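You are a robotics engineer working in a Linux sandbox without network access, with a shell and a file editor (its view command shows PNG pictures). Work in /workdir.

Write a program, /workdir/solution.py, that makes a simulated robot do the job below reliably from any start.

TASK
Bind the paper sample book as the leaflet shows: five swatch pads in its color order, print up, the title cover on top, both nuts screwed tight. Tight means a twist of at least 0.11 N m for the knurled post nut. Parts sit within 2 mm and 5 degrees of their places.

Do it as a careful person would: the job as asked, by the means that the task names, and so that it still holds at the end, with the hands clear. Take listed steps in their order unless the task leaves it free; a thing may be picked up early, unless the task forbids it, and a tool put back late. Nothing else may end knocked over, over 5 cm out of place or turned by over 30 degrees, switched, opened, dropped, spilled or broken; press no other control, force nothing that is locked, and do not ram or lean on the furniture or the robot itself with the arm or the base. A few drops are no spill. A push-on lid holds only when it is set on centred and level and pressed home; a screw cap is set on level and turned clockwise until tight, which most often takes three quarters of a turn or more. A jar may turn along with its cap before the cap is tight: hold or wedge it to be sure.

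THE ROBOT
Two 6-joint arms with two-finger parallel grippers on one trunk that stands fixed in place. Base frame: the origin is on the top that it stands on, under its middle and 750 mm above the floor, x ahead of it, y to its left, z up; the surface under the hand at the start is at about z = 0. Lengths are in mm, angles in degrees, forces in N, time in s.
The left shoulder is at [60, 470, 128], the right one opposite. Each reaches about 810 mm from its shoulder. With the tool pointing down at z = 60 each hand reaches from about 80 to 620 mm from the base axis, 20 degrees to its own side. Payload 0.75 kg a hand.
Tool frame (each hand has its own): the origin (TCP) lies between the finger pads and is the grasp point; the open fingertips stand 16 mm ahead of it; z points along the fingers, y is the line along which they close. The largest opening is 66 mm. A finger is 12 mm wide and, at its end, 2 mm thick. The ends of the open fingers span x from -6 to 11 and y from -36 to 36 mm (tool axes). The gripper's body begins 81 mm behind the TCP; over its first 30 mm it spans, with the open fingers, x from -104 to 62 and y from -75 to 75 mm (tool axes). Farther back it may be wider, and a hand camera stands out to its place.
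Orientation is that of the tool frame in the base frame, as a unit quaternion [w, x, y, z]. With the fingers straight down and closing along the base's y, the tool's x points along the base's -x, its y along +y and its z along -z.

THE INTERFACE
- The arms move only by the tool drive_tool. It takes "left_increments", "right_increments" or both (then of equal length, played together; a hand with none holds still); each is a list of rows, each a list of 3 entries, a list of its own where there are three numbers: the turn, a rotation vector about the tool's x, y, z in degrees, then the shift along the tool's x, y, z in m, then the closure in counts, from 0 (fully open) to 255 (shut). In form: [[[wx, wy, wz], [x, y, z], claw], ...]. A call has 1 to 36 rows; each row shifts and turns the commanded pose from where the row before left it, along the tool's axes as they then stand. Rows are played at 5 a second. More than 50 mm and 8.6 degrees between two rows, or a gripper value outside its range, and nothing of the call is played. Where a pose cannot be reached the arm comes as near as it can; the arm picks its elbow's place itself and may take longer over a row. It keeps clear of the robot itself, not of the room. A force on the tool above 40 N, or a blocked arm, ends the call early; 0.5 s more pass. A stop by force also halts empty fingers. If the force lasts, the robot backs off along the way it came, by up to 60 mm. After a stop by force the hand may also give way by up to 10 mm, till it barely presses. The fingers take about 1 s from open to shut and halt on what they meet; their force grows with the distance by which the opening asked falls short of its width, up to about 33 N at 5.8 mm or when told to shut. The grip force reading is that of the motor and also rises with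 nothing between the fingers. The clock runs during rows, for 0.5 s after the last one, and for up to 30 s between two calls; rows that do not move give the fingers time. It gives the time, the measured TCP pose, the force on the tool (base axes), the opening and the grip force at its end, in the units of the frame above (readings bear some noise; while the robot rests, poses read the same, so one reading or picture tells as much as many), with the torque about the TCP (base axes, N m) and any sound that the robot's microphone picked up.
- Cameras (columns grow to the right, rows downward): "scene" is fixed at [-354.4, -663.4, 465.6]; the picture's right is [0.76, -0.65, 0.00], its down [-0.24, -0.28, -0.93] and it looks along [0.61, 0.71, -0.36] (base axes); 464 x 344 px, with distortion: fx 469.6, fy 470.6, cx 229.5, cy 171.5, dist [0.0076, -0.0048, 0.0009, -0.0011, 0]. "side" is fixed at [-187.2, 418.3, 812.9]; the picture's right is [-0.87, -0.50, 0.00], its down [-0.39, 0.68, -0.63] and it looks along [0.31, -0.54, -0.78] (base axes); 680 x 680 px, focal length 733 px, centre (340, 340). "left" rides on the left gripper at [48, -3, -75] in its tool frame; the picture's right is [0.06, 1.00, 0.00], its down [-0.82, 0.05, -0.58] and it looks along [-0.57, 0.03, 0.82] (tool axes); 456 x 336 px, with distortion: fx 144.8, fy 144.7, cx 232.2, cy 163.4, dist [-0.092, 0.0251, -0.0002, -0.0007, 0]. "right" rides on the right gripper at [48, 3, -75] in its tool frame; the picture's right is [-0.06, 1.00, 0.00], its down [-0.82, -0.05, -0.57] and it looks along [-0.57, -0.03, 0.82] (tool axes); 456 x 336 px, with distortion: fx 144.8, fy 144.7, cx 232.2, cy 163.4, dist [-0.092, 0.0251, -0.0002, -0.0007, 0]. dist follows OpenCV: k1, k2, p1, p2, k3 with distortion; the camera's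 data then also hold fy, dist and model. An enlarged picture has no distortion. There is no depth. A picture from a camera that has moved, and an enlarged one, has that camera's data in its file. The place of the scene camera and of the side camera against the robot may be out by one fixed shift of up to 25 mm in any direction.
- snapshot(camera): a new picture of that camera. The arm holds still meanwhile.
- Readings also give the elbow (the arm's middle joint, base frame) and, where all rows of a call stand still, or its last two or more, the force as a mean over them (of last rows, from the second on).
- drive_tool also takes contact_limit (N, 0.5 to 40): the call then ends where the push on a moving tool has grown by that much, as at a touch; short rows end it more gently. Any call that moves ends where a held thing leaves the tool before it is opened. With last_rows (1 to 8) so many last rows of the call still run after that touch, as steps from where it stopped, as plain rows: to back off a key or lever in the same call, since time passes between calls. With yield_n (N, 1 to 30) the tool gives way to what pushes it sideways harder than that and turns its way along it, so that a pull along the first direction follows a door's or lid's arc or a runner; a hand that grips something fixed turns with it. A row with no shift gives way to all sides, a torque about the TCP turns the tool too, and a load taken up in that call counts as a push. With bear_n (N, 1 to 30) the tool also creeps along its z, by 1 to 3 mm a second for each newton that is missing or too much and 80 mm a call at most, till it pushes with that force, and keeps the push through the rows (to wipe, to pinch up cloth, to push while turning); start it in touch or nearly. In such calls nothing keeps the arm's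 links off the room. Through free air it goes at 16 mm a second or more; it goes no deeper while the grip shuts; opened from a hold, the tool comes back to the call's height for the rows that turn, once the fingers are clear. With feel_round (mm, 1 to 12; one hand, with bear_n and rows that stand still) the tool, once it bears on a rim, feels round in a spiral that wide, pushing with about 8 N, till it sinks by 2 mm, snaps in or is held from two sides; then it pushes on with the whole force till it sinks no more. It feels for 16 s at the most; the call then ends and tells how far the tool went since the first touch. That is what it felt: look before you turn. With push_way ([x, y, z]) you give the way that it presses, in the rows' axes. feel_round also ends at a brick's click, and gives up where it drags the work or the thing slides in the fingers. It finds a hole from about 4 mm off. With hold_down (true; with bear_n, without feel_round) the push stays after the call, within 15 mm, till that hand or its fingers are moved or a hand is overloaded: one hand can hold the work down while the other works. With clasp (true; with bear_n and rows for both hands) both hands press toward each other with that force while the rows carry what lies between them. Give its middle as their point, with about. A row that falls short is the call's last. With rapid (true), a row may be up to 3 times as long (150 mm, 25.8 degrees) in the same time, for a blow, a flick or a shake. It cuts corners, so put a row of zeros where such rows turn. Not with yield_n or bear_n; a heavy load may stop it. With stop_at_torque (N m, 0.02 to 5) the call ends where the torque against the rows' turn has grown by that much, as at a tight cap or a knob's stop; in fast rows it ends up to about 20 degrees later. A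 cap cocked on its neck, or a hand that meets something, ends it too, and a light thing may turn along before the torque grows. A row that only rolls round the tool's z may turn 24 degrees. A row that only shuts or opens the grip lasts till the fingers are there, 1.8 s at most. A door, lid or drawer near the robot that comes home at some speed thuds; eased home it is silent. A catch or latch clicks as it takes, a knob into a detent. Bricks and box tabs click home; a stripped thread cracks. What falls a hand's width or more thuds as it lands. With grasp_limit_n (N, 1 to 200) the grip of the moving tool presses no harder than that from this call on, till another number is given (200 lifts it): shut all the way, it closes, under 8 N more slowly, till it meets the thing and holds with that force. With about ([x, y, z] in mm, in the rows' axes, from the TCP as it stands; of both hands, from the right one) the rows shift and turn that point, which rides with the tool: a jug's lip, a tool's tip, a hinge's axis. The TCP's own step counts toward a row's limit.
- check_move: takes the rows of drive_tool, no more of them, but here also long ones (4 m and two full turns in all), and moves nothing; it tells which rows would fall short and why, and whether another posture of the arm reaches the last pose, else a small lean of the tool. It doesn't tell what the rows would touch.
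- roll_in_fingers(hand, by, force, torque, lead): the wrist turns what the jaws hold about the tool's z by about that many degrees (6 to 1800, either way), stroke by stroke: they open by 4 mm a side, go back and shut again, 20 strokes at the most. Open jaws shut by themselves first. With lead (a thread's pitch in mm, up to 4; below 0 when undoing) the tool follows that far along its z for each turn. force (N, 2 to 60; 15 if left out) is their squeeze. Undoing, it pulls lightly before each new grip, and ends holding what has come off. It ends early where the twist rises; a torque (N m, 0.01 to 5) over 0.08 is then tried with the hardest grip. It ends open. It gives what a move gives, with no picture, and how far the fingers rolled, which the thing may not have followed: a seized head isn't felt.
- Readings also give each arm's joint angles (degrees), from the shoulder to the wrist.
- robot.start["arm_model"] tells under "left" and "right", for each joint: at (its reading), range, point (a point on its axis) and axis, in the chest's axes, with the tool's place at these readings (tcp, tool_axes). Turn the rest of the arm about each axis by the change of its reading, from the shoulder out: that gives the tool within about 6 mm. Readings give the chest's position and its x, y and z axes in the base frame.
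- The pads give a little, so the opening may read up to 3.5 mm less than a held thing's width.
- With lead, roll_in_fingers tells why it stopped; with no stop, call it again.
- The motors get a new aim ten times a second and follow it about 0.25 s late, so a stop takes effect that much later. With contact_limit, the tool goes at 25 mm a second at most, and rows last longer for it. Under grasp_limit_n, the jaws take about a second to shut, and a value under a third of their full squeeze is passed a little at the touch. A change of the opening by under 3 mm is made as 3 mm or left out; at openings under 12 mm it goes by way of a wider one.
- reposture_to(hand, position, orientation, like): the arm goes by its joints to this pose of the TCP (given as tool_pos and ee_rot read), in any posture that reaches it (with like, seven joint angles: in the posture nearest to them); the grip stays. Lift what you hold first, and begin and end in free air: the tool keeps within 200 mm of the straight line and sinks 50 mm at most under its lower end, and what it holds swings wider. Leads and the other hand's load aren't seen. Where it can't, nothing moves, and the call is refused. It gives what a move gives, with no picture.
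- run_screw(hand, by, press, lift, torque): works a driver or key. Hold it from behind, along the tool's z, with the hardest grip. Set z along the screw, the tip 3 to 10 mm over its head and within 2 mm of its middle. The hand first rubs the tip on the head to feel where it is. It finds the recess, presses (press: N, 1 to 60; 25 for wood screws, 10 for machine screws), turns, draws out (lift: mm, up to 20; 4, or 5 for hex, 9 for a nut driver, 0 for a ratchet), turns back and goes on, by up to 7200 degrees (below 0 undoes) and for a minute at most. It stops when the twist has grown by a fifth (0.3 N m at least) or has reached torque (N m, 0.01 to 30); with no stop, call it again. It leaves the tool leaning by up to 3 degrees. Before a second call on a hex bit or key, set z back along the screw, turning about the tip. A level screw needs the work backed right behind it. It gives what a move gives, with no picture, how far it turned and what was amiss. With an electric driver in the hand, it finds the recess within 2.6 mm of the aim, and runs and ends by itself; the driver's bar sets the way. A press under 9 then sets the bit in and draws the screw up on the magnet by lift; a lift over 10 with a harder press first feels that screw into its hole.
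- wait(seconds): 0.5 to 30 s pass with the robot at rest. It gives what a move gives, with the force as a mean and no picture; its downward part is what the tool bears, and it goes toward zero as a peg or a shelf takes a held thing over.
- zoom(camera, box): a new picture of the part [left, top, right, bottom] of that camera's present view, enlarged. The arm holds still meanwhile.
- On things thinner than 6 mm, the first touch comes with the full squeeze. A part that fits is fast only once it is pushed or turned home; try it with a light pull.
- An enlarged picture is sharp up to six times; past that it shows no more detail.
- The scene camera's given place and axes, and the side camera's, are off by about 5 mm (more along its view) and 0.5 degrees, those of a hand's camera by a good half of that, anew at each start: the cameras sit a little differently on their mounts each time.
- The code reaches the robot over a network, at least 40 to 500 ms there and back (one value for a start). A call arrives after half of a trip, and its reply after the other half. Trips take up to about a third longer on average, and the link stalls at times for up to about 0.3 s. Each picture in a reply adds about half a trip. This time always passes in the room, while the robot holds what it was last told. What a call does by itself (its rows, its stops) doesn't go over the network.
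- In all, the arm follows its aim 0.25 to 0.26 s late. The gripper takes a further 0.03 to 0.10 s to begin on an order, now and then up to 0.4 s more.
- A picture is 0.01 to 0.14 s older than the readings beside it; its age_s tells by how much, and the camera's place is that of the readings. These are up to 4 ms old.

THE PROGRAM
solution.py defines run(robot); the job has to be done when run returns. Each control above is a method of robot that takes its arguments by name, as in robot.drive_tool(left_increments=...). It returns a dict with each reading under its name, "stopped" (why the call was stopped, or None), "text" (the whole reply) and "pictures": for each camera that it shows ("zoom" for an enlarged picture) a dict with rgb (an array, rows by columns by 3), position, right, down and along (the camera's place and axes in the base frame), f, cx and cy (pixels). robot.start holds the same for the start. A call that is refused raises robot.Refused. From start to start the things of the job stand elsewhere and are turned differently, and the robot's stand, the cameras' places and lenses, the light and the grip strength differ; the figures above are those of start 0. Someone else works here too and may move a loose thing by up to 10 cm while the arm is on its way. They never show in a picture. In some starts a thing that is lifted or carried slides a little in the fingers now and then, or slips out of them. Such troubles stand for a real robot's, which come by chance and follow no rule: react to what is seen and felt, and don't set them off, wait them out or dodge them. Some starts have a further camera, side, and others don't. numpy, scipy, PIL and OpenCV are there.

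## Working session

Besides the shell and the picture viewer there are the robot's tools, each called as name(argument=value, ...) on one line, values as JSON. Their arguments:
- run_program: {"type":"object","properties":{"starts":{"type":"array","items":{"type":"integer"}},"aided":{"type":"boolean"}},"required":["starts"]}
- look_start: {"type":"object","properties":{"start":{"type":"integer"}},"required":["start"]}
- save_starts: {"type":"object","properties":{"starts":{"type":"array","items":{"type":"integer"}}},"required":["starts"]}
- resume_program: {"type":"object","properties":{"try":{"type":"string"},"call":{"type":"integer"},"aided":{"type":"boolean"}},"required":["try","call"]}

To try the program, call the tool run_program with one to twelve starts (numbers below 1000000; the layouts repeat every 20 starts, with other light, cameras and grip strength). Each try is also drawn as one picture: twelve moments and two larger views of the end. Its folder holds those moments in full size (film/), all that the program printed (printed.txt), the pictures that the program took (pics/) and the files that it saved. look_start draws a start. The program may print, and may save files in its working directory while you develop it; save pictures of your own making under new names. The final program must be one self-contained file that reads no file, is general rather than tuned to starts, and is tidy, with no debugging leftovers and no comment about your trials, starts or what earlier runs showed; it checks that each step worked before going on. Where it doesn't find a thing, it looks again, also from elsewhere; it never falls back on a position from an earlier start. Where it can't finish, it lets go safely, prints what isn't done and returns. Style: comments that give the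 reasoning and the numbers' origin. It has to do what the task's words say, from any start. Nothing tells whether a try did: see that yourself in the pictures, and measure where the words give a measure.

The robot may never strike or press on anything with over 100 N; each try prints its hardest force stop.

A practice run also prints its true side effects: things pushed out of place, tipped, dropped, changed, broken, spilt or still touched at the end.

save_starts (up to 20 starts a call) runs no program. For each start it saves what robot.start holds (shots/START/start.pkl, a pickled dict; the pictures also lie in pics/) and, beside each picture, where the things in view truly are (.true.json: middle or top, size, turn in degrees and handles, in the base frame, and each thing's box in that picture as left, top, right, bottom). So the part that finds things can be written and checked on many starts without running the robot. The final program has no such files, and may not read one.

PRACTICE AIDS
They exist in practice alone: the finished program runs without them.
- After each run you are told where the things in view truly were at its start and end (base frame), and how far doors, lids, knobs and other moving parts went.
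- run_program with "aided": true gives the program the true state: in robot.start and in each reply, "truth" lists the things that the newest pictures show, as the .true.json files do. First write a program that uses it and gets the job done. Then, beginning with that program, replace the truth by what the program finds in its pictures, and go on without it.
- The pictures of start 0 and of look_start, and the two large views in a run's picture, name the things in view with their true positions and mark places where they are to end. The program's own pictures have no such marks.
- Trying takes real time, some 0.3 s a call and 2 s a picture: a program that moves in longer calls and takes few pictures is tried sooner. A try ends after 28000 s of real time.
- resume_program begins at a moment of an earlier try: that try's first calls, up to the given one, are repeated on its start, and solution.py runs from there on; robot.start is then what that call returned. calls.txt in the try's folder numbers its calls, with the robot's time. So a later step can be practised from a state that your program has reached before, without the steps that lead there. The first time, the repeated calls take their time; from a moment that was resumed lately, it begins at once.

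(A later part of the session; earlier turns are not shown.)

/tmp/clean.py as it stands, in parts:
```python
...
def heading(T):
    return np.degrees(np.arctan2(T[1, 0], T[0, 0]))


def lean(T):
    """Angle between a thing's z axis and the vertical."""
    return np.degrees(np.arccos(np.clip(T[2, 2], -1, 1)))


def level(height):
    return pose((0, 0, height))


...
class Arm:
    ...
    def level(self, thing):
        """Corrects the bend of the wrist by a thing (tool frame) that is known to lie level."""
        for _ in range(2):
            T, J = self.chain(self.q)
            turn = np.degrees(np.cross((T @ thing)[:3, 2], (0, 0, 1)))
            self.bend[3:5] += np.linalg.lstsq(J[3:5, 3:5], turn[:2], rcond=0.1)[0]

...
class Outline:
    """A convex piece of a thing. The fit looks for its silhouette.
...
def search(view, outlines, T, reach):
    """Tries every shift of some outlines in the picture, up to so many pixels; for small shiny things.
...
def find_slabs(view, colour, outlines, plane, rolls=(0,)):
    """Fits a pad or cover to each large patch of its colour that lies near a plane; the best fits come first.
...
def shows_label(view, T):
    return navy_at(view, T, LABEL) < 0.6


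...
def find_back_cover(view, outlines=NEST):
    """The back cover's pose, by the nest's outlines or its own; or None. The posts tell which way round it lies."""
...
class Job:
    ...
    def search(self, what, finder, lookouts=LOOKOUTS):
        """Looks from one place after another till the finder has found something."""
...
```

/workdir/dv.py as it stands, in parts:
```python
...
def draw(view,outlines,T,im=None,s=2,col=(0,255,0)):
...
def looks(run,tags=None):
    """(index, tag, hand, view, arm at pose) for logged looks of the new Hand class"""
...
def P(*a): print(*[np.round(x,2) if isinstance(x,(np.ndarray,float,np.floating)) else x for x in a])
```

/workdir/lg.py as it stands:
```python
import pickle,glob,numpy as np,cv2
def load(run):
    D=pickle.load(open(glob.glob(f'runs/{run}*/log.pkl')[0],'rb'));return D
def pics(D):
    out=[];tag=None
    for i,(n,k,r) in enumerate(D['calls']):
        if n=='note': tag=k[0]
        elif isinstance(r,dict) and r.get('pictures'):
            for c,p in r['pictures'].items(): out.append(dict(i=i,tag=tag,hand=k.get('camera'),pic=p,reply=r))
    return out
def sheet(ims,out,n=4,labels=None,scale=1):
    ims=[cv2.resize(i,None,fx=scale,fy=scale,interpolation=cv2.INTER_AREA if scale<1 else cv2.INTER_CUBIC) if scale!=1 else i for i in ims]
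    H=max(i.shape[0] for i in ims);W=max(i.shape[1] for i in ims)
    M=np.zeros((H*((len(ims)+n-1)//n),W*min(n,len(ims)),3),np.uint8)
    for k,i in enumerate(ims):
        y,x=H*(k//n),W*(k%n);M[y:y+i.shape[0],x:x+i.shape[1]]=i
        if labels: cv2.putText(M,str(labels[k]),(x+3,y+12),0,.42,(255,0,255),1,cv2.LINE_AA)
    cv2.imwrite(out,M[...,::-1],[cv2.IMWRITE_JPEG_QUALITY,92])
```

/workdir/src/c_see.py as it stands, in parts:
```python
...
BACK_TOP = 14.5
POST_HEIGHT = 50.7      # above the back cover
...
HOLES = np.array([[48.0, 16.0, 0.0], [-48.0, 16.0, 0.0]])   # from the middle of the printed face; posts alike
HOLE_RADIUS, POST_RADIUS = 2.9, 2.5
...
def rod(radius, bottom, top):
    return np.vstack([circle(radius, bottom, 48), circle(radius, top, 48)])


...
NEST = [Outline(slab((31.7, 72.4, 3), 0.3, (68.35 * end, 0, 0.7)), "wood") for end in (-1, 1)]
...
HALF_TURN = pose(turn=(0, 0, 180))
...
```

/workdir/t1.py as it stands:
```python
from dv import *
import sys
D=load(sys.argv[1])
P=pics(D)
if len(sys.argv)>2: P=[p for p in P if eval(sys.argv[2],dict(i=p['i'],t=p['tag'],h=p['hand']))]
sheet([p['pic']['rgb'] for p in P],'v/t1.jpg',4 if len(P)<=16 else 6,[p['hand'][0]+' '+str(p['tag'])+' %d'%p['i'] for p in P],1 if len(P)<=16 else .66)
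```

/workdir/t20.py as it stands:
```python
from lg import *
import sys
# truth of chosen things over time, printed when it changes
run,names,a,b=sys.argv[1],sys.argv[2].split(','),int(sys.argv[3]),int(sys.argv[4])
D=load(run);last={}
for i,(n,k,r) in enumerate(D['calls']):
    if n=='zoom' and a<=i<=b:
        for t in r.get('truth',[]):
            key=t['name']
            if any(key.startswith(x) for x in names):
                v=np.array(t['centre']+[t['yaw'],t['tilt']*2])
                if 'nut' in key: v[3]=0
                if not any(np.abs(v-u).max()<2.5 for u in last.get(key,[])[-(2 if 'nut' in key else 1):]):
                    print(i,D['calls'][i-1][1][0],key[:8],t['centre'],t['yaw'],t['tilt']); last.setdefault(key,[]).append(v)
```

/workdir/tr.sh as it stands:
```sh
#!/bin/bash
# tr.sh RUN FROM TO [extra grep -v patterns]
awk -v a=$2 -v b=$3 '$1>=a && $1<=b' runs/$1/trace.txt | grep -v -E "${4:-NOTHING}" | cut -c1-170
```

run_program(starts=[219,402,403,409,411,414,417,418], aided=true)

```text
start 219: the program ran to its end; ended at 1854 s after 979 calls; force stops 0; side effects: none; picture: runs/041_start219/film.png
truly, at the start (base frame, mm): purple swatch pad middle [372.0, 190.0, 24.0], turned -87.0 degrees; green swatch pad middle [202.0, 181.0, 24.0], turned -87.0 degrees; yellow swatch pad middle [228.0, -269.0, 24.0], turned -87.0 degrees; orange swatch pad middle [398.0, -259.0, 24.0], turned 93.0 degrees; red swatch pad middle [287.0, 186.0, 24.0], turned 93.0 degrees; title cover middle [385.0, -34.0, 21.0], turned -87.0 degrees; knurled post nut middle [120.0, -132.0, 7.0], turned 148.0 degrees; knurled post nut middle [170.0, 6.0, 19.0], turned 87.0 degrees; back cover middle [275.0, -40.0, 38.0], turned -87.0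 degrees; sample book board middle [300.0, -39.0, 10.0], turned -87.0 degrees; white swatch pad middle [313.0, -264.0, 24.0], turned -87.0 degrees; leaflet middle [575.0, -105.0, 133.0], turned -83.0 degrees
truly, at the end (base frame, mm): purple swatch pad middle [276.0, -38.0, 18.0], turned -87.0 degrees; green swatch pad middle [276.0, -37.0, 26.0], turned -88.0 degrees; yellow swatch pad middle [276.0, -37.0, 34.0], turned -87.0 degrees; orange swatch pad middle [276.0, -37.0, 42.0], turned -87.0 degrees; red swatch pad middle [276.0, -38.0, 50.0], turned -87.0 degrees; title cover middle [276.0, -37.0, 56.0], turned -87.0 degrees; knurled post nut middle [290.0, 11.0, 64.0], turned -120.0 degrees; knurled post nut middle [294.0, -85.0, 64.0], turned 172.0 degrees; white swatch pad middle [314.0, -262.0, 24.0], turned -87.0 degrees; back cover middle [276.0, -38.0, 38.0], turned -87.0 degrees; sample book board middle [301.0, -37.0, 10.0], turned -87.0 degrees; leaflet middle [575.0, -105.0, 133.0], turned -83.0 degrees; tied bouquet middle [563.0, 622.0, 221.0], turned -90.0 degrees
The leaflet's order, from the bottom up: purple, green, yellow, orange, red
A nut is screwed down with at least 0.14 N m.
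A nut is screwed down with at least 0.18 N m.
The book is bound.

start 402: the program ran to its end; ended at 1661 s after 836 calls; force stops 0; side effects: none; picture: runs/041_start402/film.png
truly, at the start (base frame, mm): purple swatch pad middle [372.0, 240.0, 24.0], turned -87.0 degrees; green swatch pad middle [202.0, 231.0, 24.0], turned -87.0 degrees; yellow swatch pad middle [228.0, -219.0, 24.0], turned -87.0 degrees; orange swatch pad middle [398.0, -209.0, 24.0], turned 93.0 degrees; red swatch pad middle [287.0, 236.0, 24.0], turned 93.0 degrees; title cover middle [385.0, 16.0, 21.0], turned -87.0 degrees; knurled post nut middle [146.0, -15.0, 7.0], turned -21.0 degrees; knurled post nut middle [134.0, -68.0, 7.0], turned 114.0 degrees; white swatch pad middle [313.0, -214.0, 24.0], turned -87.0 degrees; back cover middle [275.0, 10.0, 38.0], turned -87.0 degrees; sample book board middle [300.0, 11.0, 10.0], turned -87.0 degrees; leaflet middle [585.0, -26.0, 133.0], turned -83.0 degrees
truly, at the end (base frame, mm): purple swatch pad middle [276.0, 9.0, 18.0], turned -88.0 degrees; green swatch pad middle [276.0, 10.0, 26.0], turned -88.0 degrees; yellow swatch pad middle [275.0, 9.0, 34.0], turned -88.0 degrees; orange swatch pad middle [275.0, 9.0, 42.0], turned -88.0 degrees; red swatch pad middle [275.0, 10.0, 50.0], turned -88.0 degrees; title cover middle [276.0, 10.0, 56.0], turned -87.0 degrees; knurled post nut middle [289.0, 58.0, 64.0], turned -117.0 degrees; knurled post nut middle [293.0, -38.0, 64.0], turned -158.0 degrees; white swatch pad middle [313.0, -214.0, 24.0], turned -87.0 degrees; back cover middle [275.0, 10.0, 38.0], turned -87.0 degrees; sample book board middle [300.0, 11.0, 10.0], turned -87.0 degrees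; leaflet middle [585.0, -26.0, 133.0], turned -83.0 degrees
The leaflet's order, from the bottom up: purple, green, yellow, orange, red
A nut is screwed down with at least 0.18 N m.
A nut is screwed down with at least 0.15 N m.
The book is bound.

start 403: the program ran to its end; ended at 1638 s after 871 calls; force stops 0; side effects: none; picture: runs/041_start403/film.png
truly, at the start (base frame, mm): purple swatch pad middle [322.0, 240.0, 24.0], turned -87.0 degrees; green swatch pad middle [152.0, 231.0, 24.0], turned -87.0 degrees; yellow swatch pad middle [178.0, -219.0, 24.0], turned -87.0 degrees; orange swatch pad middle [348.0, -209.0, 24.0], turned 93.0 degrees; red swatch pad middle [237.0, 236.0, 24.0], turned 93.0 degrees; title cover middle [335.0, 16.0, 21.0], turned -87.0 degrees; knurled post nut middle [137.0, 15.0, 19.0], turned 62.0 degrees; knurled post nut middle [99.0, -87.0, 7.0], turned 170.0 degrees; sample book board middle [250.0, 11.0, 10.0], turned -87.0 degrees; back cover middle [225.0, 10.0, 38.0], turned -87.0 degrees; leaflet middle [545.0, 53.0, 133.0], turned -81.0 degrees; white swatch pad middle [263.0, -214.0, 24.0], turned -87.0 degrees; tied bouquet middle [513.0, 672.0, 221.0], turned -90.0 degrees
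truly, at the end (base frame, mm): purple swatch pad middle [226.0, 10.0, 18.0], turned -87.0 degrees; green swatch pad middle [225.0, 10.0, 26.0], turned -87.0 degrees; yellow swatch pad middle [226.0, 10.0, 34.0], turned -87.0 degrees; orange swatch pad middle [226.0, 10.0, 42.0], turned -87.0 degrees; red swatch pad middle [226.0, 11.0, 50.0], turned -87.0 degrees; title cover middle [226.0, 10.0, 56.0], turned -87.0 degrees; knurled post nut middle [239.0, 59.0, 64.0], turned -39.0 degrees; knurled post nut middle [244.0, -37.0, 64.0], turned -96.0 degrees; white swatch pad middle [263.0, -214.0, 24.0], turned -87.0 degrees; back cover middle [225.0, 10.0, 38.0], turned -87.0 degrees; sample book board middle [250.0, 11.0, 10.0], turned -87.0 degrees; leaflet middle [545.0, 53.0, 133.0], turned -81.0 degrees
The leaflet's order, from the bottom up: purple, green, yellow, orange, red
A nut is screwed down with at least 0.14 N m.
A nut is screwed down with at least 0.17 N m.
The book is bound.

start 409: the program ran to its end; ended at 2356 s after 1391 calls; force stops 0; side effects: none; picture: runs/041_start409/film.png
truly, at the start (base frame, mm): purple swatch pad middle [372.0, 240.0, 24.0], turned -87.0 degrees; green swatch pad middle [202.0, 231.0, 24.0], turned -87.0 degrees; yellow swatch pad middle [228.0, -219.0, 24.0], turned -87.0 degrees; orange swatch pad middle [398.0, -209.0, 24.0], turned 93.0 degrees; red swatch pad middle [287.0, 236.0, 24.0], turned 93.0 degrees; title cover middle [385.0, 16.0, 21.0], turned -87.0 degrees; knurled post nut middle [134.0, -82.0, 7.0], turned -8.0 degrees; knurled post nut middle [174.0, 1.0, 19.0], turned 177.0 degrees; white swatch pad middle [313.0, -214.0, 24.0], turned -87.0 degrees; back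 cover middle [275.0, 10.0, 38.0], turned -87.0 degrees; sample book board middle [300.0, 11.0, 10.0], turned -87.0 degrees; leaflet middle [565.0, 89.0, 133.0], turned -89.0 degrees
truly, at the end (base frame, mm): purple swatch pad middle [276.0, 9.0, 18.0], turned -87.0 degrees; green swatch pad middle [276.0, 9.0, 26.0], turned -87.0 degrees; yellow swatch pad middle [275.0, 9.0, 34.0], turned -87.0 degrees; orange swatch pad middle [276.0, 9.0, 42.0], turned -87.0 degrees; red swatch pad middle [275.0, 9.0, 50.0], turned -87.0 degrees; title cover middle [276.0, 9.0, 56.0], turned -88.0 degrees; knurled post nut middle [289.0, 57.0, 64.0], turned -21.0 degrees; knurled post nut middle [294.0, -39.0, 64.0], turned -102.0 degrees; white swatch pad middle [313.0, -215.0, 24.0], turned -87.0 degrees; back cover middle [276.0, 8.0, 38.0], turned -87.0 degrees; sample book board middle [300.0, 10.0, 10.0], turned -87.0 degrees; leaflet middle [565.0, 89.0, 133.0], turned -89.0 degrees
The leaflet's order, from the bottom up: purple, green, yellow, orange, red
A step has to be done again: the nut is not on the post
A nut is screwed down with at least 0.16 N m.
A step has to be done again: the nut is not in the fingers
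A step has to be done again: no nut is where one was seen
A step has to be done again: a nut is nowhere to be seen
A step has to be done again: the nut is not in the fingers
A step has to be done again: no nut is where one was seen
A step has to be done again: a nut is nowhere to be seen
A nut is screwed down with at least 0.14 N m.
The book is bound.

start 411: the program ran to its end; ended at 1982 s after 1007 calls; force stops 0; side effects: none; picture: runs/041_start411/film.png
truly, at the start (base frame, mm): purple swatch pad middle [322.0, 190.0, 24.0], turned -87.0 degrees; green swatch pad middle [152.0, 181.0, 24.0], turned -87.0 degrees; yellow swatch pad middle [178.0, -269.0, 24.0], turned -87.0 degrees; orange swatch pad middle [348.0, -259.0, 24.0], turned 93.0 degrees; red swatch pad middle [237.0, 186.0, 24.0], turned 93.0 degrees; title cover middle [335.0, -34.0, 21.0], turned -87.0 degrees; knurled post nut middle [139.0, -20.0, 19.0], turned -104.0 degrees; knurled post nut middle [85.0, -100.0, 7.0], turned -51.0 degrees; leaflet middle [520.0, -94.0, 133.0], turned -91.0 degrees; sample book board middle [250.0, -39.0, 10.0], turned -87.0 degrees; back cover middle [225.0, -40.0, 38.0], turned -87.0 degrees; white swatch pad middle [263.0, -264.0, 24.0], turned -87.0 degrees
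truly, at the end (base frame, mm): purple swatch pad middle [229.0, -45.0, 18.0], turned -87.0 degrees; green swatch pad middle [229.0, -45.0, 26.0], turned -87.0 degrees; yellow swatch pad middle [229.0, -44.0, 34.0], turned -87.0 degrees; orange swatch pad middle [229.0, -44.0, 42.0], turned -87.0 degrees; red swatch pad middle [229.0, -44.0, 50.0], turned -87.0 degrees; title cover middle [229.0, -44.0, 56.0], turned -87.0 degrees; knurled post nut middle [242.0, 4.0, 64.0], turned 158.0 degrees; knurled post nut middle [248.0, -91.0, 64.0], turned -95.0 degrees; white swatch pad middle [265.0, -268.0, 24.0], turned -87.0 degrees; back cover middle [229.0, -44.0, 38.0], turned -87.0 degrees; sample book board middle [253.0, -44.0, 10.0], turned -87.0 degrees; leaflet middle [520.0, -94.0, 133.0], turned -91.0 degrees; tied bouquet middle [513.0, 622.0, 221.0], turned -90.0 degrees; glass jar middle [497.0, 615.0, 79.0], turned -90.0 degrees
The leaflet's order, from the bottom up: purple, green, yellow, orange, red
A step has to be done again: the left arm was stopped: stopped in row 7 (left hand): the held thing left the tool; the commanded pose is now the measured one
A step has to be done again: the right arm was stopped: stopped in row 9 (right hand): the held thing left the tool; the commanded pose is now the measured one
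A step has to be done again: the right arm was stopped: stopped in row 8 (right hand): the held thing left the tool; the commanded pose is now the measured one
A nut is screwed down with at least 0.14 N m.
A nut is screwed down with at least 0.15 N m.
The book is bound.

start 414: the program ran to its end; ended at 233 s after 110 calls; force stops 0; side effects: none; picture: runs/041_start414/film.png
truly, at the start (base frame, mm): purple swatch pad middle [372.0, 240.0, 24.0], turned -87.0 degrees; green swatch pad middle [202.0, 231.0, 24.0], turned -87.0 degrees; yellow swatch pad middle [228.0, -219.0, 24.0], turned -87.0 degrees; orange swatch pad middle [398.0, -209.0, 24.0], turned 93.0 degrees; red swatch pad middle [287.0, 236.0, 24.0], turned 93.0 degrees; title cover middle [385.0, 16.0, 21.0], turned -87.0 degrees; knurled post nut middle [148.0, -96.0, 7.0], turned -20.0 degrees; knurled post nut middle [189.0, -100.0, 19.0], turned -2.0 degrees; white swatch pad middle [313.0, -214.0, 24.0], turned -87.0 degrees; back cover middle [275.0, 10.0, 38.0], turned -87.0 degrees; sample book board middle [300.0, 11.0, 10.0], turned -87.0 degrees; leaflet middle [582.0, 42.0, 133.0], turned -90.0 degrees
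truly, at the end (base frame, mm): purple swatch pad middle [372.0, 240.0, 24.0], turned -87.0 degrees; green swatch pad middle [202.0, 231.0, 24.0], turned -87.0 degrees; yellow swatch pad middle [228.0, -219.0, 24.0], turned -87.0 degrees; orange swatch pad middle [398.0, -209.0, 24.0], turned 93.0 degrees; red swatch pad middle [287.0, 236.0, 24.0], turned 93.0 degrees; title cover middle [385.0, 16.0, 21.0], turned -87.0 degrees; knurled post nut middle [148.0, -96.0, 7.0], turned -20.0 degrees; knurled post nut middle [189.0, -100.0, 19.0], turned -2.0 degrees; white swatch pad middle [313.0, -214.0, 24.0], turned -87.0 degrees; back cover middle [275.0, 10.0, 38.0], turned -87.0 degrees; sample book board middle [300.0, 11.0, 10.0], turned -87.0 degrees; leaflet middle [582.0, 42.0, 133.0], turned -90.0 degrees
The leaflet's order, from the bottom up: purple, green, yellow, orange, red
A step has to be done again: the book is not where it was seen
A step has to be done again: the book is not where it was seen
A step has to be done again: the book is not where it was seen
A step has to be done again: the book is not where it was seen
A step has to be done again: the book is not where it was seen
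A step has to be done again: the book is not where it was seen
A step has to be done again: the book is not where it was seen
A step has to be done again: the book is not where it was seen
Giving up: no success in 8 attempts
Not done: the purple pad, the green pad, the yellow pad, the orange pad, the red pad, the title cover, one nut, the other nut

start 417: the program ran to its end; ended at 1663 s after 908 calls; force stops 0; side effects: none; picture: runs/041_start417/film.png
truly, at the start (base frame, mm): purple swatch pad middle [322.0, 190.0, 24.0], turned -87.0 degrees; green swatch pad middle [152.0, 181.0, 24.0], turned -87.0 degrees; yellow swatch pad middle [178.0, -269.0, 24.0], turned -87.0 degrees; orange swatch pad middle [348.0, -259.0, 24.0], turned 93.0 degrees; red swatch pad middle [237.0, 186.0, 24.0], turned 93.0 degrees; title cover middle [335.0, -34.0, 21.0], turned -87.0 degrees; knurled post nut middle [97.0, -175.0, 7.0], turned 81.0 degrees; knurled post nut middle [57.0, -136.0, 7.0], turned -169.0 degrees; white swatch pad middle [263.0, -264.0, 24.0], turned -87.0 degrees; leaflet middle [528.0, -107.0, 133.0], turned -91.0 degrees; back cover middle [225.0, -40.0, 38.0], turned -87.0 degrees; sample book board middle [250.0, -39.0, 10.0], turned -87.0 degrees
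truly, at the end (base frame, mm): purple swatch pad middle [226.0, -39.0, 18.0], turned -87.0 degrees; green swatch pad middle [226.0, -39.0, 26.0], turned -87.0 degrees; yellow swatch pad middle [226.0, -39.0, 34.0], turned -87.0 degrees; orange swatch pad middle [226.0, -39.0, 42.0], turned -87.0 degrees; red swatch pad middle [226.0, -39.0, 50.0], turned -86.0 degrees; title cover middle [226.0, -39.0, 56.0], turned -86.0 degrees; knurled post nut middle [239.0, 10.0, 64.0], turned 170.0 degrees; knurled post nut middle [245.0, -86.0, 64.0], turned -81.0 degrees; white swatch pad middle [263.0, -263.0, 24.0], turned -87.0 degrees; back cover middle [226.0, -39.0, 38.0], turned -87.0 degrees; sample book board middle [250.0, -38.0, 10.0], turned -87.0 degrees; leaflet middle [528.0, -107.0, 133.0], turned -91.0 degrees; tied bouquet middle [513.0, 622.0, 221.0], turned -90.0 degrees
The leaflet's order, from the bottom up: purple, green, yellow, orange, red
A nut is screwed down with at least 0.14 N m.
A nut is screwed down with at least 0.14 N m.
The book is bound.

start 418: the program ran to its end; ended at 244 s after 110 calls; force stops 0; side effects: none; picture: runs/041_start418/film.png
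truly, at the start (base frame, mm): purple swatch pad middle [322.0, 190.0, 24.0], turned -87.0 degrees; green swatch pad middle [152.0, 181.0, 24.0], turned -87.0 degrees; yellow swatch pad middle [178.0, -269.0, 24.0], turned -87.0 degrees; orange swatch pad middle [348.0, -259.0, 24.0], turned 93.0 degrees; red swatch pad middle [237.0, 186.0, 24.0], turned 93.0 degrees; title cover middle [335.0, -34.0, 21.0], turned -87.0 degrees; knurled post nut middle [148.0, -156.0, 19.0], turned 141.0 degrees; knurled post nut middle [85.0, -65.0, 7.0], turned 96.0 degrees; white swatch pad middle [263.0, -264.0, 24.0], turned -87.0 degrees; sample book board middle [250.0, -39.0, 10.0], turned -87.0 degrees; back cover middle [225.0, -40.0, 38.0], turned -87.0 degrees; leaflet middle [542.0, -71.0, 133.0], turned -85.0 degrees
truly, at the end (base frame, mm): purple swatch pad middle [322.0, 190.0, 24.0], turned -87.0 degrees; green swatch pad middle [152.0, 181.0, 24.0], turned -87.0 degrees; yellow swatch pad middle [178.0, -269.0, 24.0], turned -87.0 degrees; orange swatch pad middle [348.0, -259.0, 24.0], turned 93.0 degrees; red swatch pad middle [237.0, 186.0, 24.0], turned 93.0 degrees; title cover middle [335.0, -34.0, 21.0], turned -87.0 degrees; knurled post nut middle [148.0, -156.0, 19.0], turned 141.0 degrees; knurled post nut middle [85.0, -65.0, 7.0], turned 96.0 degrees; white swatch pad middle [263.0, -264.0, 24.0], turned -87.0 degrees; back cover middle [225.0, -40.0, 38.0], turned -87.0 degrees; sample book board middle [250.0, -39.0, 10.0], turned -87.0 degrees; leaflet middle [542.0, -71.0, 133.0], turned -85.0 degrees; tied bouquet middle [513.0, 622.0, 221.0], turned -90.0 degrees; glass jar middle [497.0, 615.0, 79.0], turned -90.0 degrees
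The leaflet's order, from the bottom up: purple, green, yellow, orange, red
A step has to be done again: the book is not where it was seen
A step has to be done again: the book is not where it was seen
A step has to be done again: the book is not where it was seen
A step has to be done again: the book is not where it was seen
A step has to be done again: the book is not where it was seen
A step has to be done again: the book is not where it was seen
A step has to be done again: the book is not where it was seen
A step has to be done again: the book is not where it was seen
Giving up: no success in 8 attempts
Not done: the purple pad, the green pad, the yellow pad, the orange pad, the red pad, the title cover, one nut, the other nut
```

```bash
cd /workdir && cat > t38.py <<'E'
from dv import *
ims=[]
posts = [Outline(rod(POST_RADIUS, hole, hole + [0, 0, POST_HEIGHT]), spacing=2.0) for hole in HOLES]
for run in('041_start414','041_start418'):
    L=looks(run,['survey','stack'])
    for i,o in list(L.items())[:3]:
        v=o['v'];im=draw(v,[],np.eye(4),s=1.5)
        for f in find_slabs(v,'navy',NEST,level(BACK_TOP)):
            P(run,i,o['tag'],o['hand'],f.T[:3,3],heading(f.T),lean(f.T),f.share,f.quality,shows_label(v,f.T),[round(float(search(v,posts,T,3)[1]),2) for T in(f.T,f.T@HALF_TURN)])
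        T=find_back_cover(v)
        if T is not None: draw(v,NEST+posts,T,im,s=1.5)
        ims.append(im)
sheet(ims,'v/t1.jpg',3)
E
python3 t38.py
```

```text
041_start414 7 survey left [277.17  10.71   4.03] 92.09 1.2 0.73 21.62 False [0.48, 0.47]
041_start414 22 stack left [278.1    9.85  13.42] 91.96 1.45 0.73 59.7 False [0.18, 0.55]
041_start418 4 survey right [218.53 -46.31  27.08] 92.72 1.16 0.73 24.26 False [0.41, 0.41]
041_start418 7 survey left [217.47 -43.81  24.67] 92.8 0.83 0.72 19.95 False [0.34, 0.44]
041_start418 22 stack left [222.3  -40.43  14.41] 92.7 2.05 0.73 61.78 False [0.12, 0.59]
```

View /workdir/v/t1.jpg

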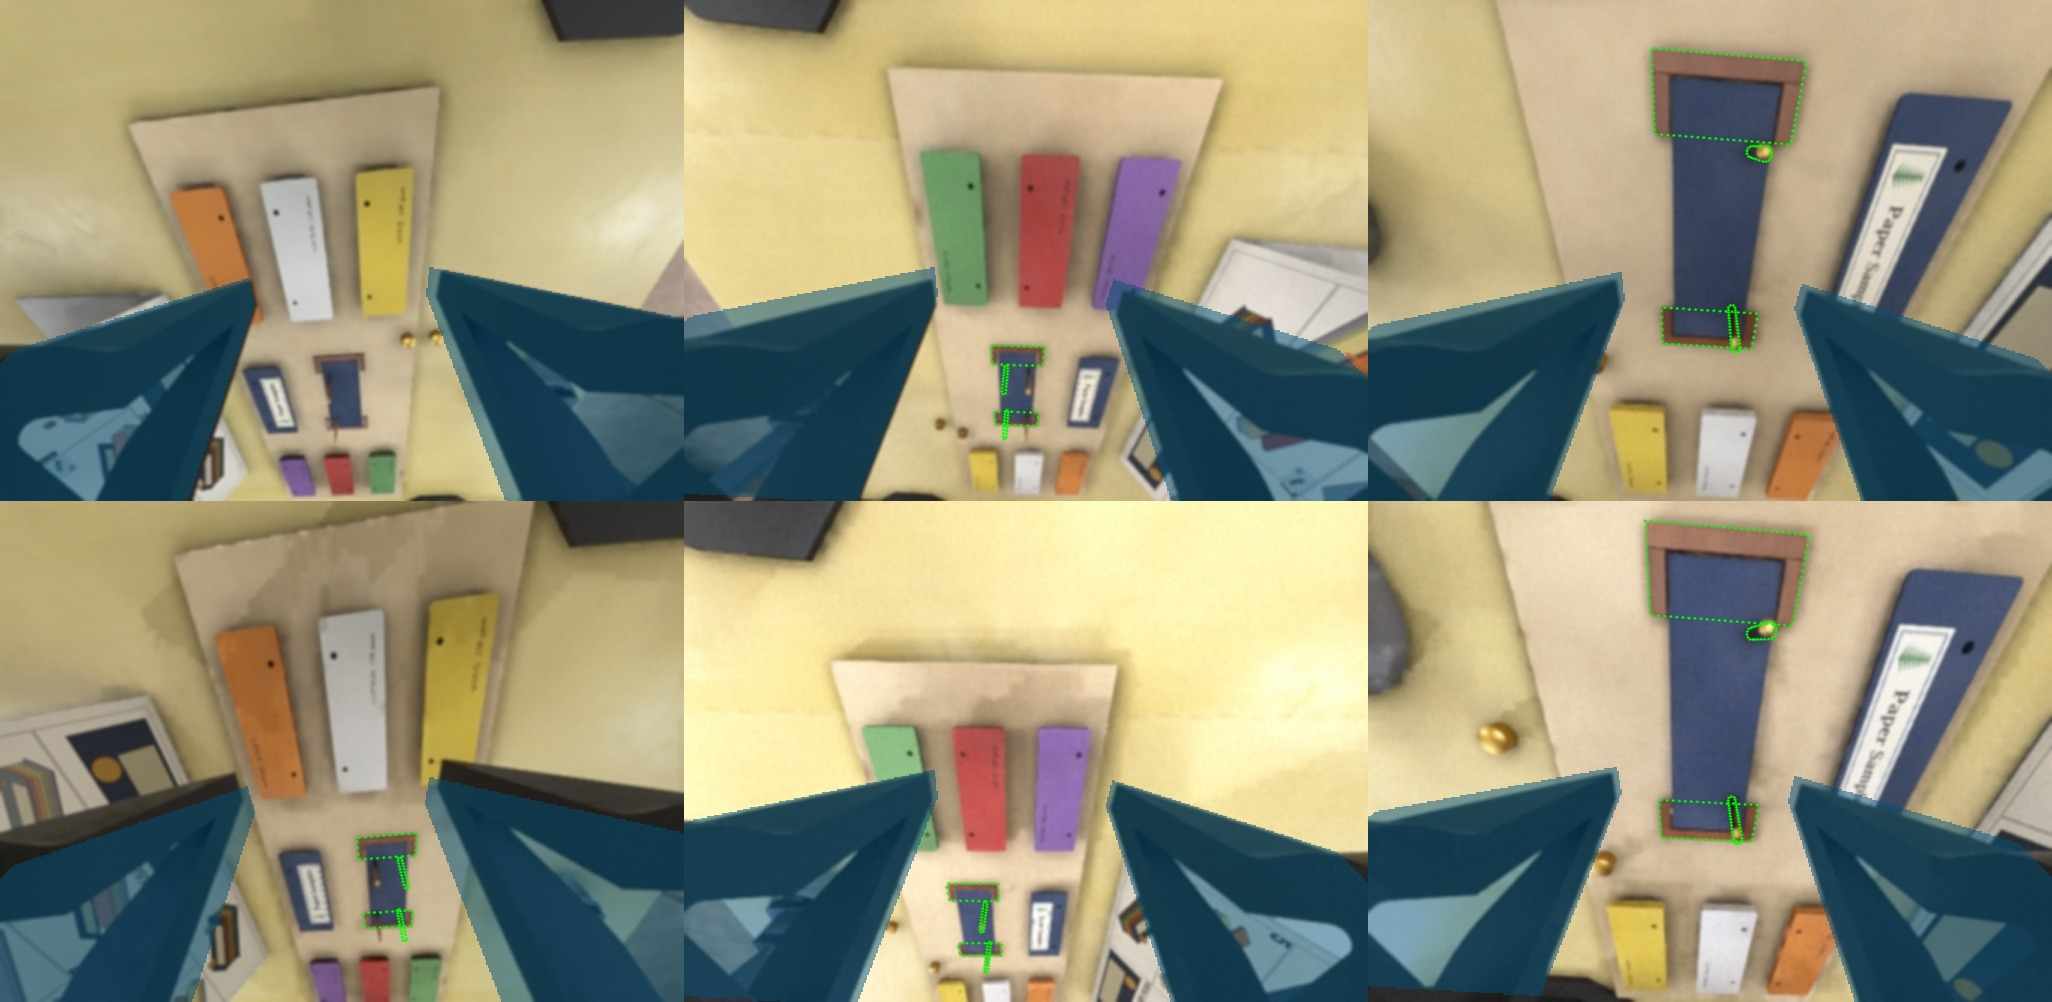

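```bash
cd /workdir && grep -H " nest" runs/041_*/trace.txt | cut -c6-120; python3 t31.py 041 | cut -c1-420; python3 t20.py 041_start411 sample,back 0 2000; grep TROUBLE runs/041_start411/trace.txt runs/041_start409/trace.txt | cut -c1-110
```

```text
041_start219/trace.txt:1179   nest [ 0.39  0.6  -0.14  0.88  0.64  0.19] 0.34
041_start402/trace.txt:1023   nest [-1.28  0.25 -0.01  0.5   0.24 -0.21] 0.15
041_start403/trace.txt:1053   nest [ 0.23  1.58 -0.44  1.72  1.72 -0.38] 0.06
041_start409/trace.txt: 508   nest [ 1.7   1.12 -0.97  0.41  1.06  0.65] 1.38
041_start409/trace.txt:1050   nest [ 0.98  0.75 -0.15  1.85  0.78 -0.34] 0.13
041_start409/trace.txt:1090   nest [ 1.05  1.05 -0.24  1.89  1.09 -0.14] 0.18
041_start409/trace.txt:1173   nest [ 0.78  0.96 -0.32  1.78  1.   -0.28] 0.03
041_start409/trace.txt:1262   nest [ 0.99  0.91 -0.44  1.92  0.94 -0.46] 0.14
041_start409/trace.txt:1302   nest [ 0.56  0.88 -0.38  1.58  0.92 -0.52] 0.08
041_start409/trace.txt:1385   nest [ 0.72  0.88 -0.26  1.68  0.92 -0.33] 0.1
041_start409/trace.txt:1712   nest [ 0.44 -1.01  0.09  2.54 -0.95 -0.08] 0.83
041_start411/trace.txt: 176   nest [-1.43 -0.99  4.67 -1.22 -1.    2.37] 1.37
041_start411/trace.txt: 328   nest [-0.07 -0.46  0.95 -0.14 -0.48  2.85] 1.18
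041_start411/trace.txt: 466   nest [-0.12 -0.19  1.34 -0.29 -0.21  0.96] 0.48
041_start411/trace.txt:1237   nest [ 3.22 -3.39 -0.95  3.55 -3.36 -0.26] 0.5
041_start417/trace.txt:1101   nest [ 1.53  1.63  0.34  1.32  1.61 -0.03] 0.34
219 -2049z69 -2049 -1867z68 -1677 -1495 -1316z67 -1135 -956z66 -776 -595 -415z65 -233 -55z64 -1S-0.10 -1(slip45) 0
219 -2044z69 -2044 -1879(slip14)z68 -1699 -1520 -1340z67 -1160 -980z66 -800 -619 -439z65 -259 -129S-0.11z64 -83 -4S-0.15(slip42) -4(slip44) -3(slip43) 0
402 -2044z69 -2044 -1863z68 -1683 -1501 -1312z67 -1131 -950z66 -834S-0.12 -789 -610 -430z65 -250 -70z64 -1S-0.15(slip26) 0
402 -2042z69 -2042 -1854z68 -1734S-0.02 -1553 -1373z67 -1192 -1011z66 -830 -649 -461z65 -280 -100z64 -14S-0.07 0
403 -2031z69 -2031 -1851z68 -1669 -1488 -1378S-0.11z67 -1198 -1020z66 -840 -657 -477z65 -298 -117z64 -3S-0.19 0
403 -2054z69 -2054 -1865z68 -1685 -1505 -1325z67 -1145 -965z66 -785 -605 -425z65 -261S-0.09 -216 -31z64 -1S-0.06 0(slip25)
409 -2196z65 -2036(slip66)z69 -2036 -1853z68 -1672 -1491z67 -1303 -1123 -1062S-0.12 -894z66 -715 -616S-0.12 -577z65 -400 -220 -40z64 -3S-0.14 0(slip41)
409 -2041z69 -2041 -1859z68 -1678 -1490z67 -1307 -1127 -947z66 -767 -588z65 -407 -225 -78S-0.04z64 -44 -3 -1(slip42) 0
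411 -2047z69 -2047 -1865z68 -1683 -1488z67 -1308 -1127 -946z66 -767 -587z65 -407 -228 -49z64 -18S-0.12 0
411 -2161z69 -2161 -1979z68 -1796 -1608z67 -1425 -1245 -1066z66 -885 -705z65 -525 -345 -166z64 0S-0.03 0
417 -2042z69 -2042 -1862z68 -1683 -1520(slip16) -1342z67 -1227S-0.06 -1047z66 -868 -688 -508z65 -324 -144z64 -9S-0.14(slip32) -7(slip42) -5(slip42) 0
417 -2044z69 -2044 -1864z68 -1683 -1503 -1322z67 -1142 -961z66 -782 -602 -422z65 -243 -63z64 -6S-0.16 0
4 survey back cov [225.0, -40.0, 38.0] -87.0 0
4 survey sample b [250.0, -39.0, 10.0] -87.0 0
842 open back cov [227.0, -43.0, 38.0] -87.0 0
875 open sample b [252.0, -42.0, 10.0] -87.0 0
891 open back cov [228.0, -46.0, 38.0] -87.0 0
runs/041_start411/trace.txt: 155 TROUBLE the left arm was stopped: stopped in row 7 (left hand): the held thin
runs/041_start411/trace.txt: 308 TROUBLE the right arm was stopped: stopped in row 9 (right hand): the held th
runs/041_start411/trace.txt: 424 TROUBLE the right arm was stopped: stopped in row 8 (right hand): the held th
runs/041_start409/trace.txt: 502 TROUBLE the nut is not on the post
runs/041_start409/trace.txt:1033 TROUBLE the nut is not in the fingers
runs/041_start409/trace.txt:1085 TROUBLE no nut is where one was seen
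runs/041_start409/trace.txt:1169 TROUBLE a nut is nowhere to be seen
runs/041_start409/trace.txt:1244 TROUBLE the nut is not in the fingers
runs/041_start409/trace.txt:1297 TROUBLE no nut is where one was seen
runs/041_start409/trace.txt:1381 TROUBLE a nut is nowhere to be seen
```

```bash
cd /workdir && ./tr.sh 041_start411 770 960 "hover|touch|track" | cut -c1-120 | head -70
```

```text
 780   nut at [235.38  -2.03  67.28] depth 3.36 in tool [ 3.47 -0.8   9.18]
 786   centred [ 1.51 -0.27  1.53] [ 0.56 -0.53  0.26]
 788   roll -179.85 M 0.05 16.8 33.2 
 794   nut at [233.65  -1.3   66.47] depth 4.18 in tool [ 2.56 -0.49  8.86]
 796   roll -179.53 M 0.06 16.8 33.0 
 802   nut at [235.66  -2.36  66.18] depth 4.46 in tool [1.3  1.48 9.76]
 810   centred [-1.65 -0.45  0.98] [ 0.9  -0.61  1.95]
 812   roll -179.55 M 0.01 15.7 33.3 
 818   nut at [235.6   -2.28  65.72] depth 4.92 in tool [1.3  0.33 9.19]
 820   roll -179.5 M 0.07 15.7 33.1 
 826   nut at [235.77  -2.45  65.3 ] depth 5.34 in tool [0.33 0.83 7.81]
 835   centred [-1.91  0.72 -1.83] [ 0.85 -0.66  1.45]
 837   roll -179.15 M 0.05 15.9 32.3 
 843   nut at [236.16  -3.03  64.89] depth 5.76 in tool [-0.67 -0.88 10.5 ]
 854   centred [-1.56  2.61  0.49] [ 0.28 -0.33  2.76]
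 856   roll -179.41 M 0.05 16.8 32.9 
 862   nut at [236.24  -3.72  64.81] depth 5.83 in tool [ 2.5  -0.58 13.8 ]
 868   centred [0.6  0.21 3.68] [ 0.24 -1.61  1.06]
 870   roll -179.64 M 0.08 15.9 33.1 
 876   nut at [236.98  -4.88  64.23] depth 6.41 in tool [ 0.69 -0.07 10.47]
 884   centred [-1.07  1.09 -0.23] [ 1.11 -0.79 -0.05]
 886   roll -179.36 M 0.08 15.9 33.2 
 892   nut at [237.74  -6.36  63.85] depth 6.79 in tool [ 1.85  0.22 13.16]
 894   roll -179.07 M 0.09 16.5 33.2 
 900   nut at [237.83  -6.57  63.52] depth 7.12 in tool [ 2.36  0.38 14.19]
 906   centred [-0.15 -0.41  2.76] [0.76 0.17 1.06]
 908   roll -179.14 M 0.02 15.9 33.1 
 914   nut at [238.39  -7.28  62.87] depth 7.77 in tool [ 2.02 -0.33 11.24]
 916   roll -179.86 M 0.08 15.7 33.1 
 922   nut at [238.42  -7.17  62.51] depth 8.13 in tool [ 2.03 -0.22 10.51]
 924   roll -30.32 M -0.12 15.7 33.0 stopped in row 7 (left hand): the torque grew by the amount asked; the
 930   nut at [238.29  -7.13  62.33] depth 8.31 in tool [ 3.16  1.96 12.4 ]
 937   centred [-0.61 -2.09 -0.23] [1.24 1.18 0.65]
 946   twists [0.1  0.15 0.16 0.17 0.2  0.13 0.17 0.19] 0.14 0.01 17.1
 953 post [48. 16.  0.] 1454.8
 958   top 0.82
```

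```bash
cd /workdir && ./tr.sh 041_start409 485 503 "hover"; ./tr.sh 041_start409 1000 1480 "hover|touch|nest|top |tip " | cut -c1-100 | head -70; python3 t20.py 041_start409 knurled 1000 1500; python3 t1.py 041_start409 "490<i<503 or (1020<i<1420 and t in ('heldnut','nutwide','nut','top'))"
```

```text
 495     track 0.75
 495     heldnut [-0.35 -0.41 13.72] 2.44 15.9
 495   on post 6.3 [-3.12  2.27 -6.3 ] [-0.4 -0.8  9.3]
 502     track 0.07
 502 TROUBLE the nut is not on the post
1004     nutfit 0.68
1004   near [-3.14 -0.42  4.12]
1008   grip 16.2 22.1
1013     track 0.77
1013     heldnut [4.84 0.29 7.07] 12.99 16.2
1033     track 0.23
1033 TROUBLE the nut is not in the fingers
1056     track 0.1
1067   spot [206.46   5.99  13.  ] 1
1069     nutfit 0.56
1075   spot [205.71   6.62  13.  ] 1
1077     nutfit 0.6
1083   spot [206.9   5.   13. ] 1
1085     nutfit 0.59
1085 TROUBLE no nut is where one was seen
1096     track 0.12
1169 TROUBLE a nut is nowhere to be seen
1179     track 0.14
1190   spot [206.44   5.64  13.  ] 1
1192     nutfit 0.56
1198   spot [205.54   6.72  13.  ] 1
1200     nutfit 0.58
1206   spot [207.03   4.77  13.  ] 1
1208     nutfit 0.81
1208     bore 0.26 0.93
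1208   nut [207.88   4.58  13.52] [-0.25  0.08  0.96] left
1219     nutfit 0.68
1219   near [-3.68  1.27  5.11]
1224   grip 16.8 22.0
1229     track 0.76
1229     heldnut [4.9  0.29 7.58] 12.46 16.8
1244     track 0.26
1244 TROUBLE the nut is not in the fingers
1268     track 0.11
1279   spot [199.58   6.79  13.  ] 1
1281     nutfit 0.56
1287   spot [198.94   7.26  13.  ] 1
1289     nutfit 0.59
1295   spot [200.05   5.99  13.  ] 1
1297     nutfit 0.57
1297 TROUBLE no nut is where one was seen
1308     track 0.12
1381 TROUBLE a nut is nowhere to be seen
1391     track 0.12
1402   spot [199.42   6.88  13.  ] 1
1404     nutfit 0.52
1410   spot [199.16   7.54  13.  ] 1
1412     nutfit 0.6
1412     bore 0 1.16
1412   nut [197.89   6.53  18.51] [-0.08 -0.04  1.  ] left
1423     nutfit 0.68
1423   near [-0.47  0.1   0.25]
1426   grip 16.8 21.1
1431     track 0.85
1431     heldnut [ 2.74  0.58 12.33] 1.04 16.8
1446     track 0.98
1446     heldnut [ 2.71  0.52 12.24] 0.97 16.8
1446   on post 3.65 [ 0.42  0.11 -3.65] [ 4.5 -7.3 -1.1]
1453     track 0.95
1453   nut at [288.74  55.28  68.68] depth 3.52 in tool [ 0.09  1.04 11.91]
1461   centred [-2.25  0.7   4.09] [-0.63 -0.22 -1.01]
1475     track 0.96
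1475   nut at [288.95  55.23  68.66] depth 3.54 in tool [ 2.14 -0.19  6.73]
1477   roll -179.35 M 0.07 16.8 22.0 
1003 nutnear knurled  [212.0, 8.0, 19.0] 72.0 0
1003 nutnear knurled  [294.0, -37.0, 64.0] -105.0 0
1012 heldnut knurled  [290.0, 59.0, 106.0] -19.0 0
1018 post knurled  [289.0, 55.0, 92.0] -19.0 3
1018 post knurled  [294.0, -37.0, 64.0] -105.0 0
1032 heldnut knurled  [289.0, 56.0, 70.0] -18.0 27
1049 stack knurled  [206.0, 8.0, 19.0] 70.0 0
1049 stack knurled  [294.0, -37.0, 64.0] -102.0 0
1228 heldnut knurled  [289.0, 61.0, 105.0] -21.0 1
1234 post knurled  [290.0, 55.0, 93.0] -21.0 3
1234 post knurled  [294.0, -37.0, 64.0] -102.0 0
1243 heldnut knurled  [289.0, 55.0, 70.0] -18.0 27
1261 stack knurled  [199.0, 9.0, 19.0] 70.0 0
1261 stack knurled  [294.0, -37.0, 64.0] -101.0 0
1430 heldnut knurled  [288.0, 58.0, 104.0] -19.0 1
1436 post knurled  [290.0, 57.0, 100.0] -20.0 3
1436 post knurled  [294.0, -37.0, 64.0] -101.0 0
1445 heldnut knurled  [289.0, 59.0, 69.0] -20.0 0
```

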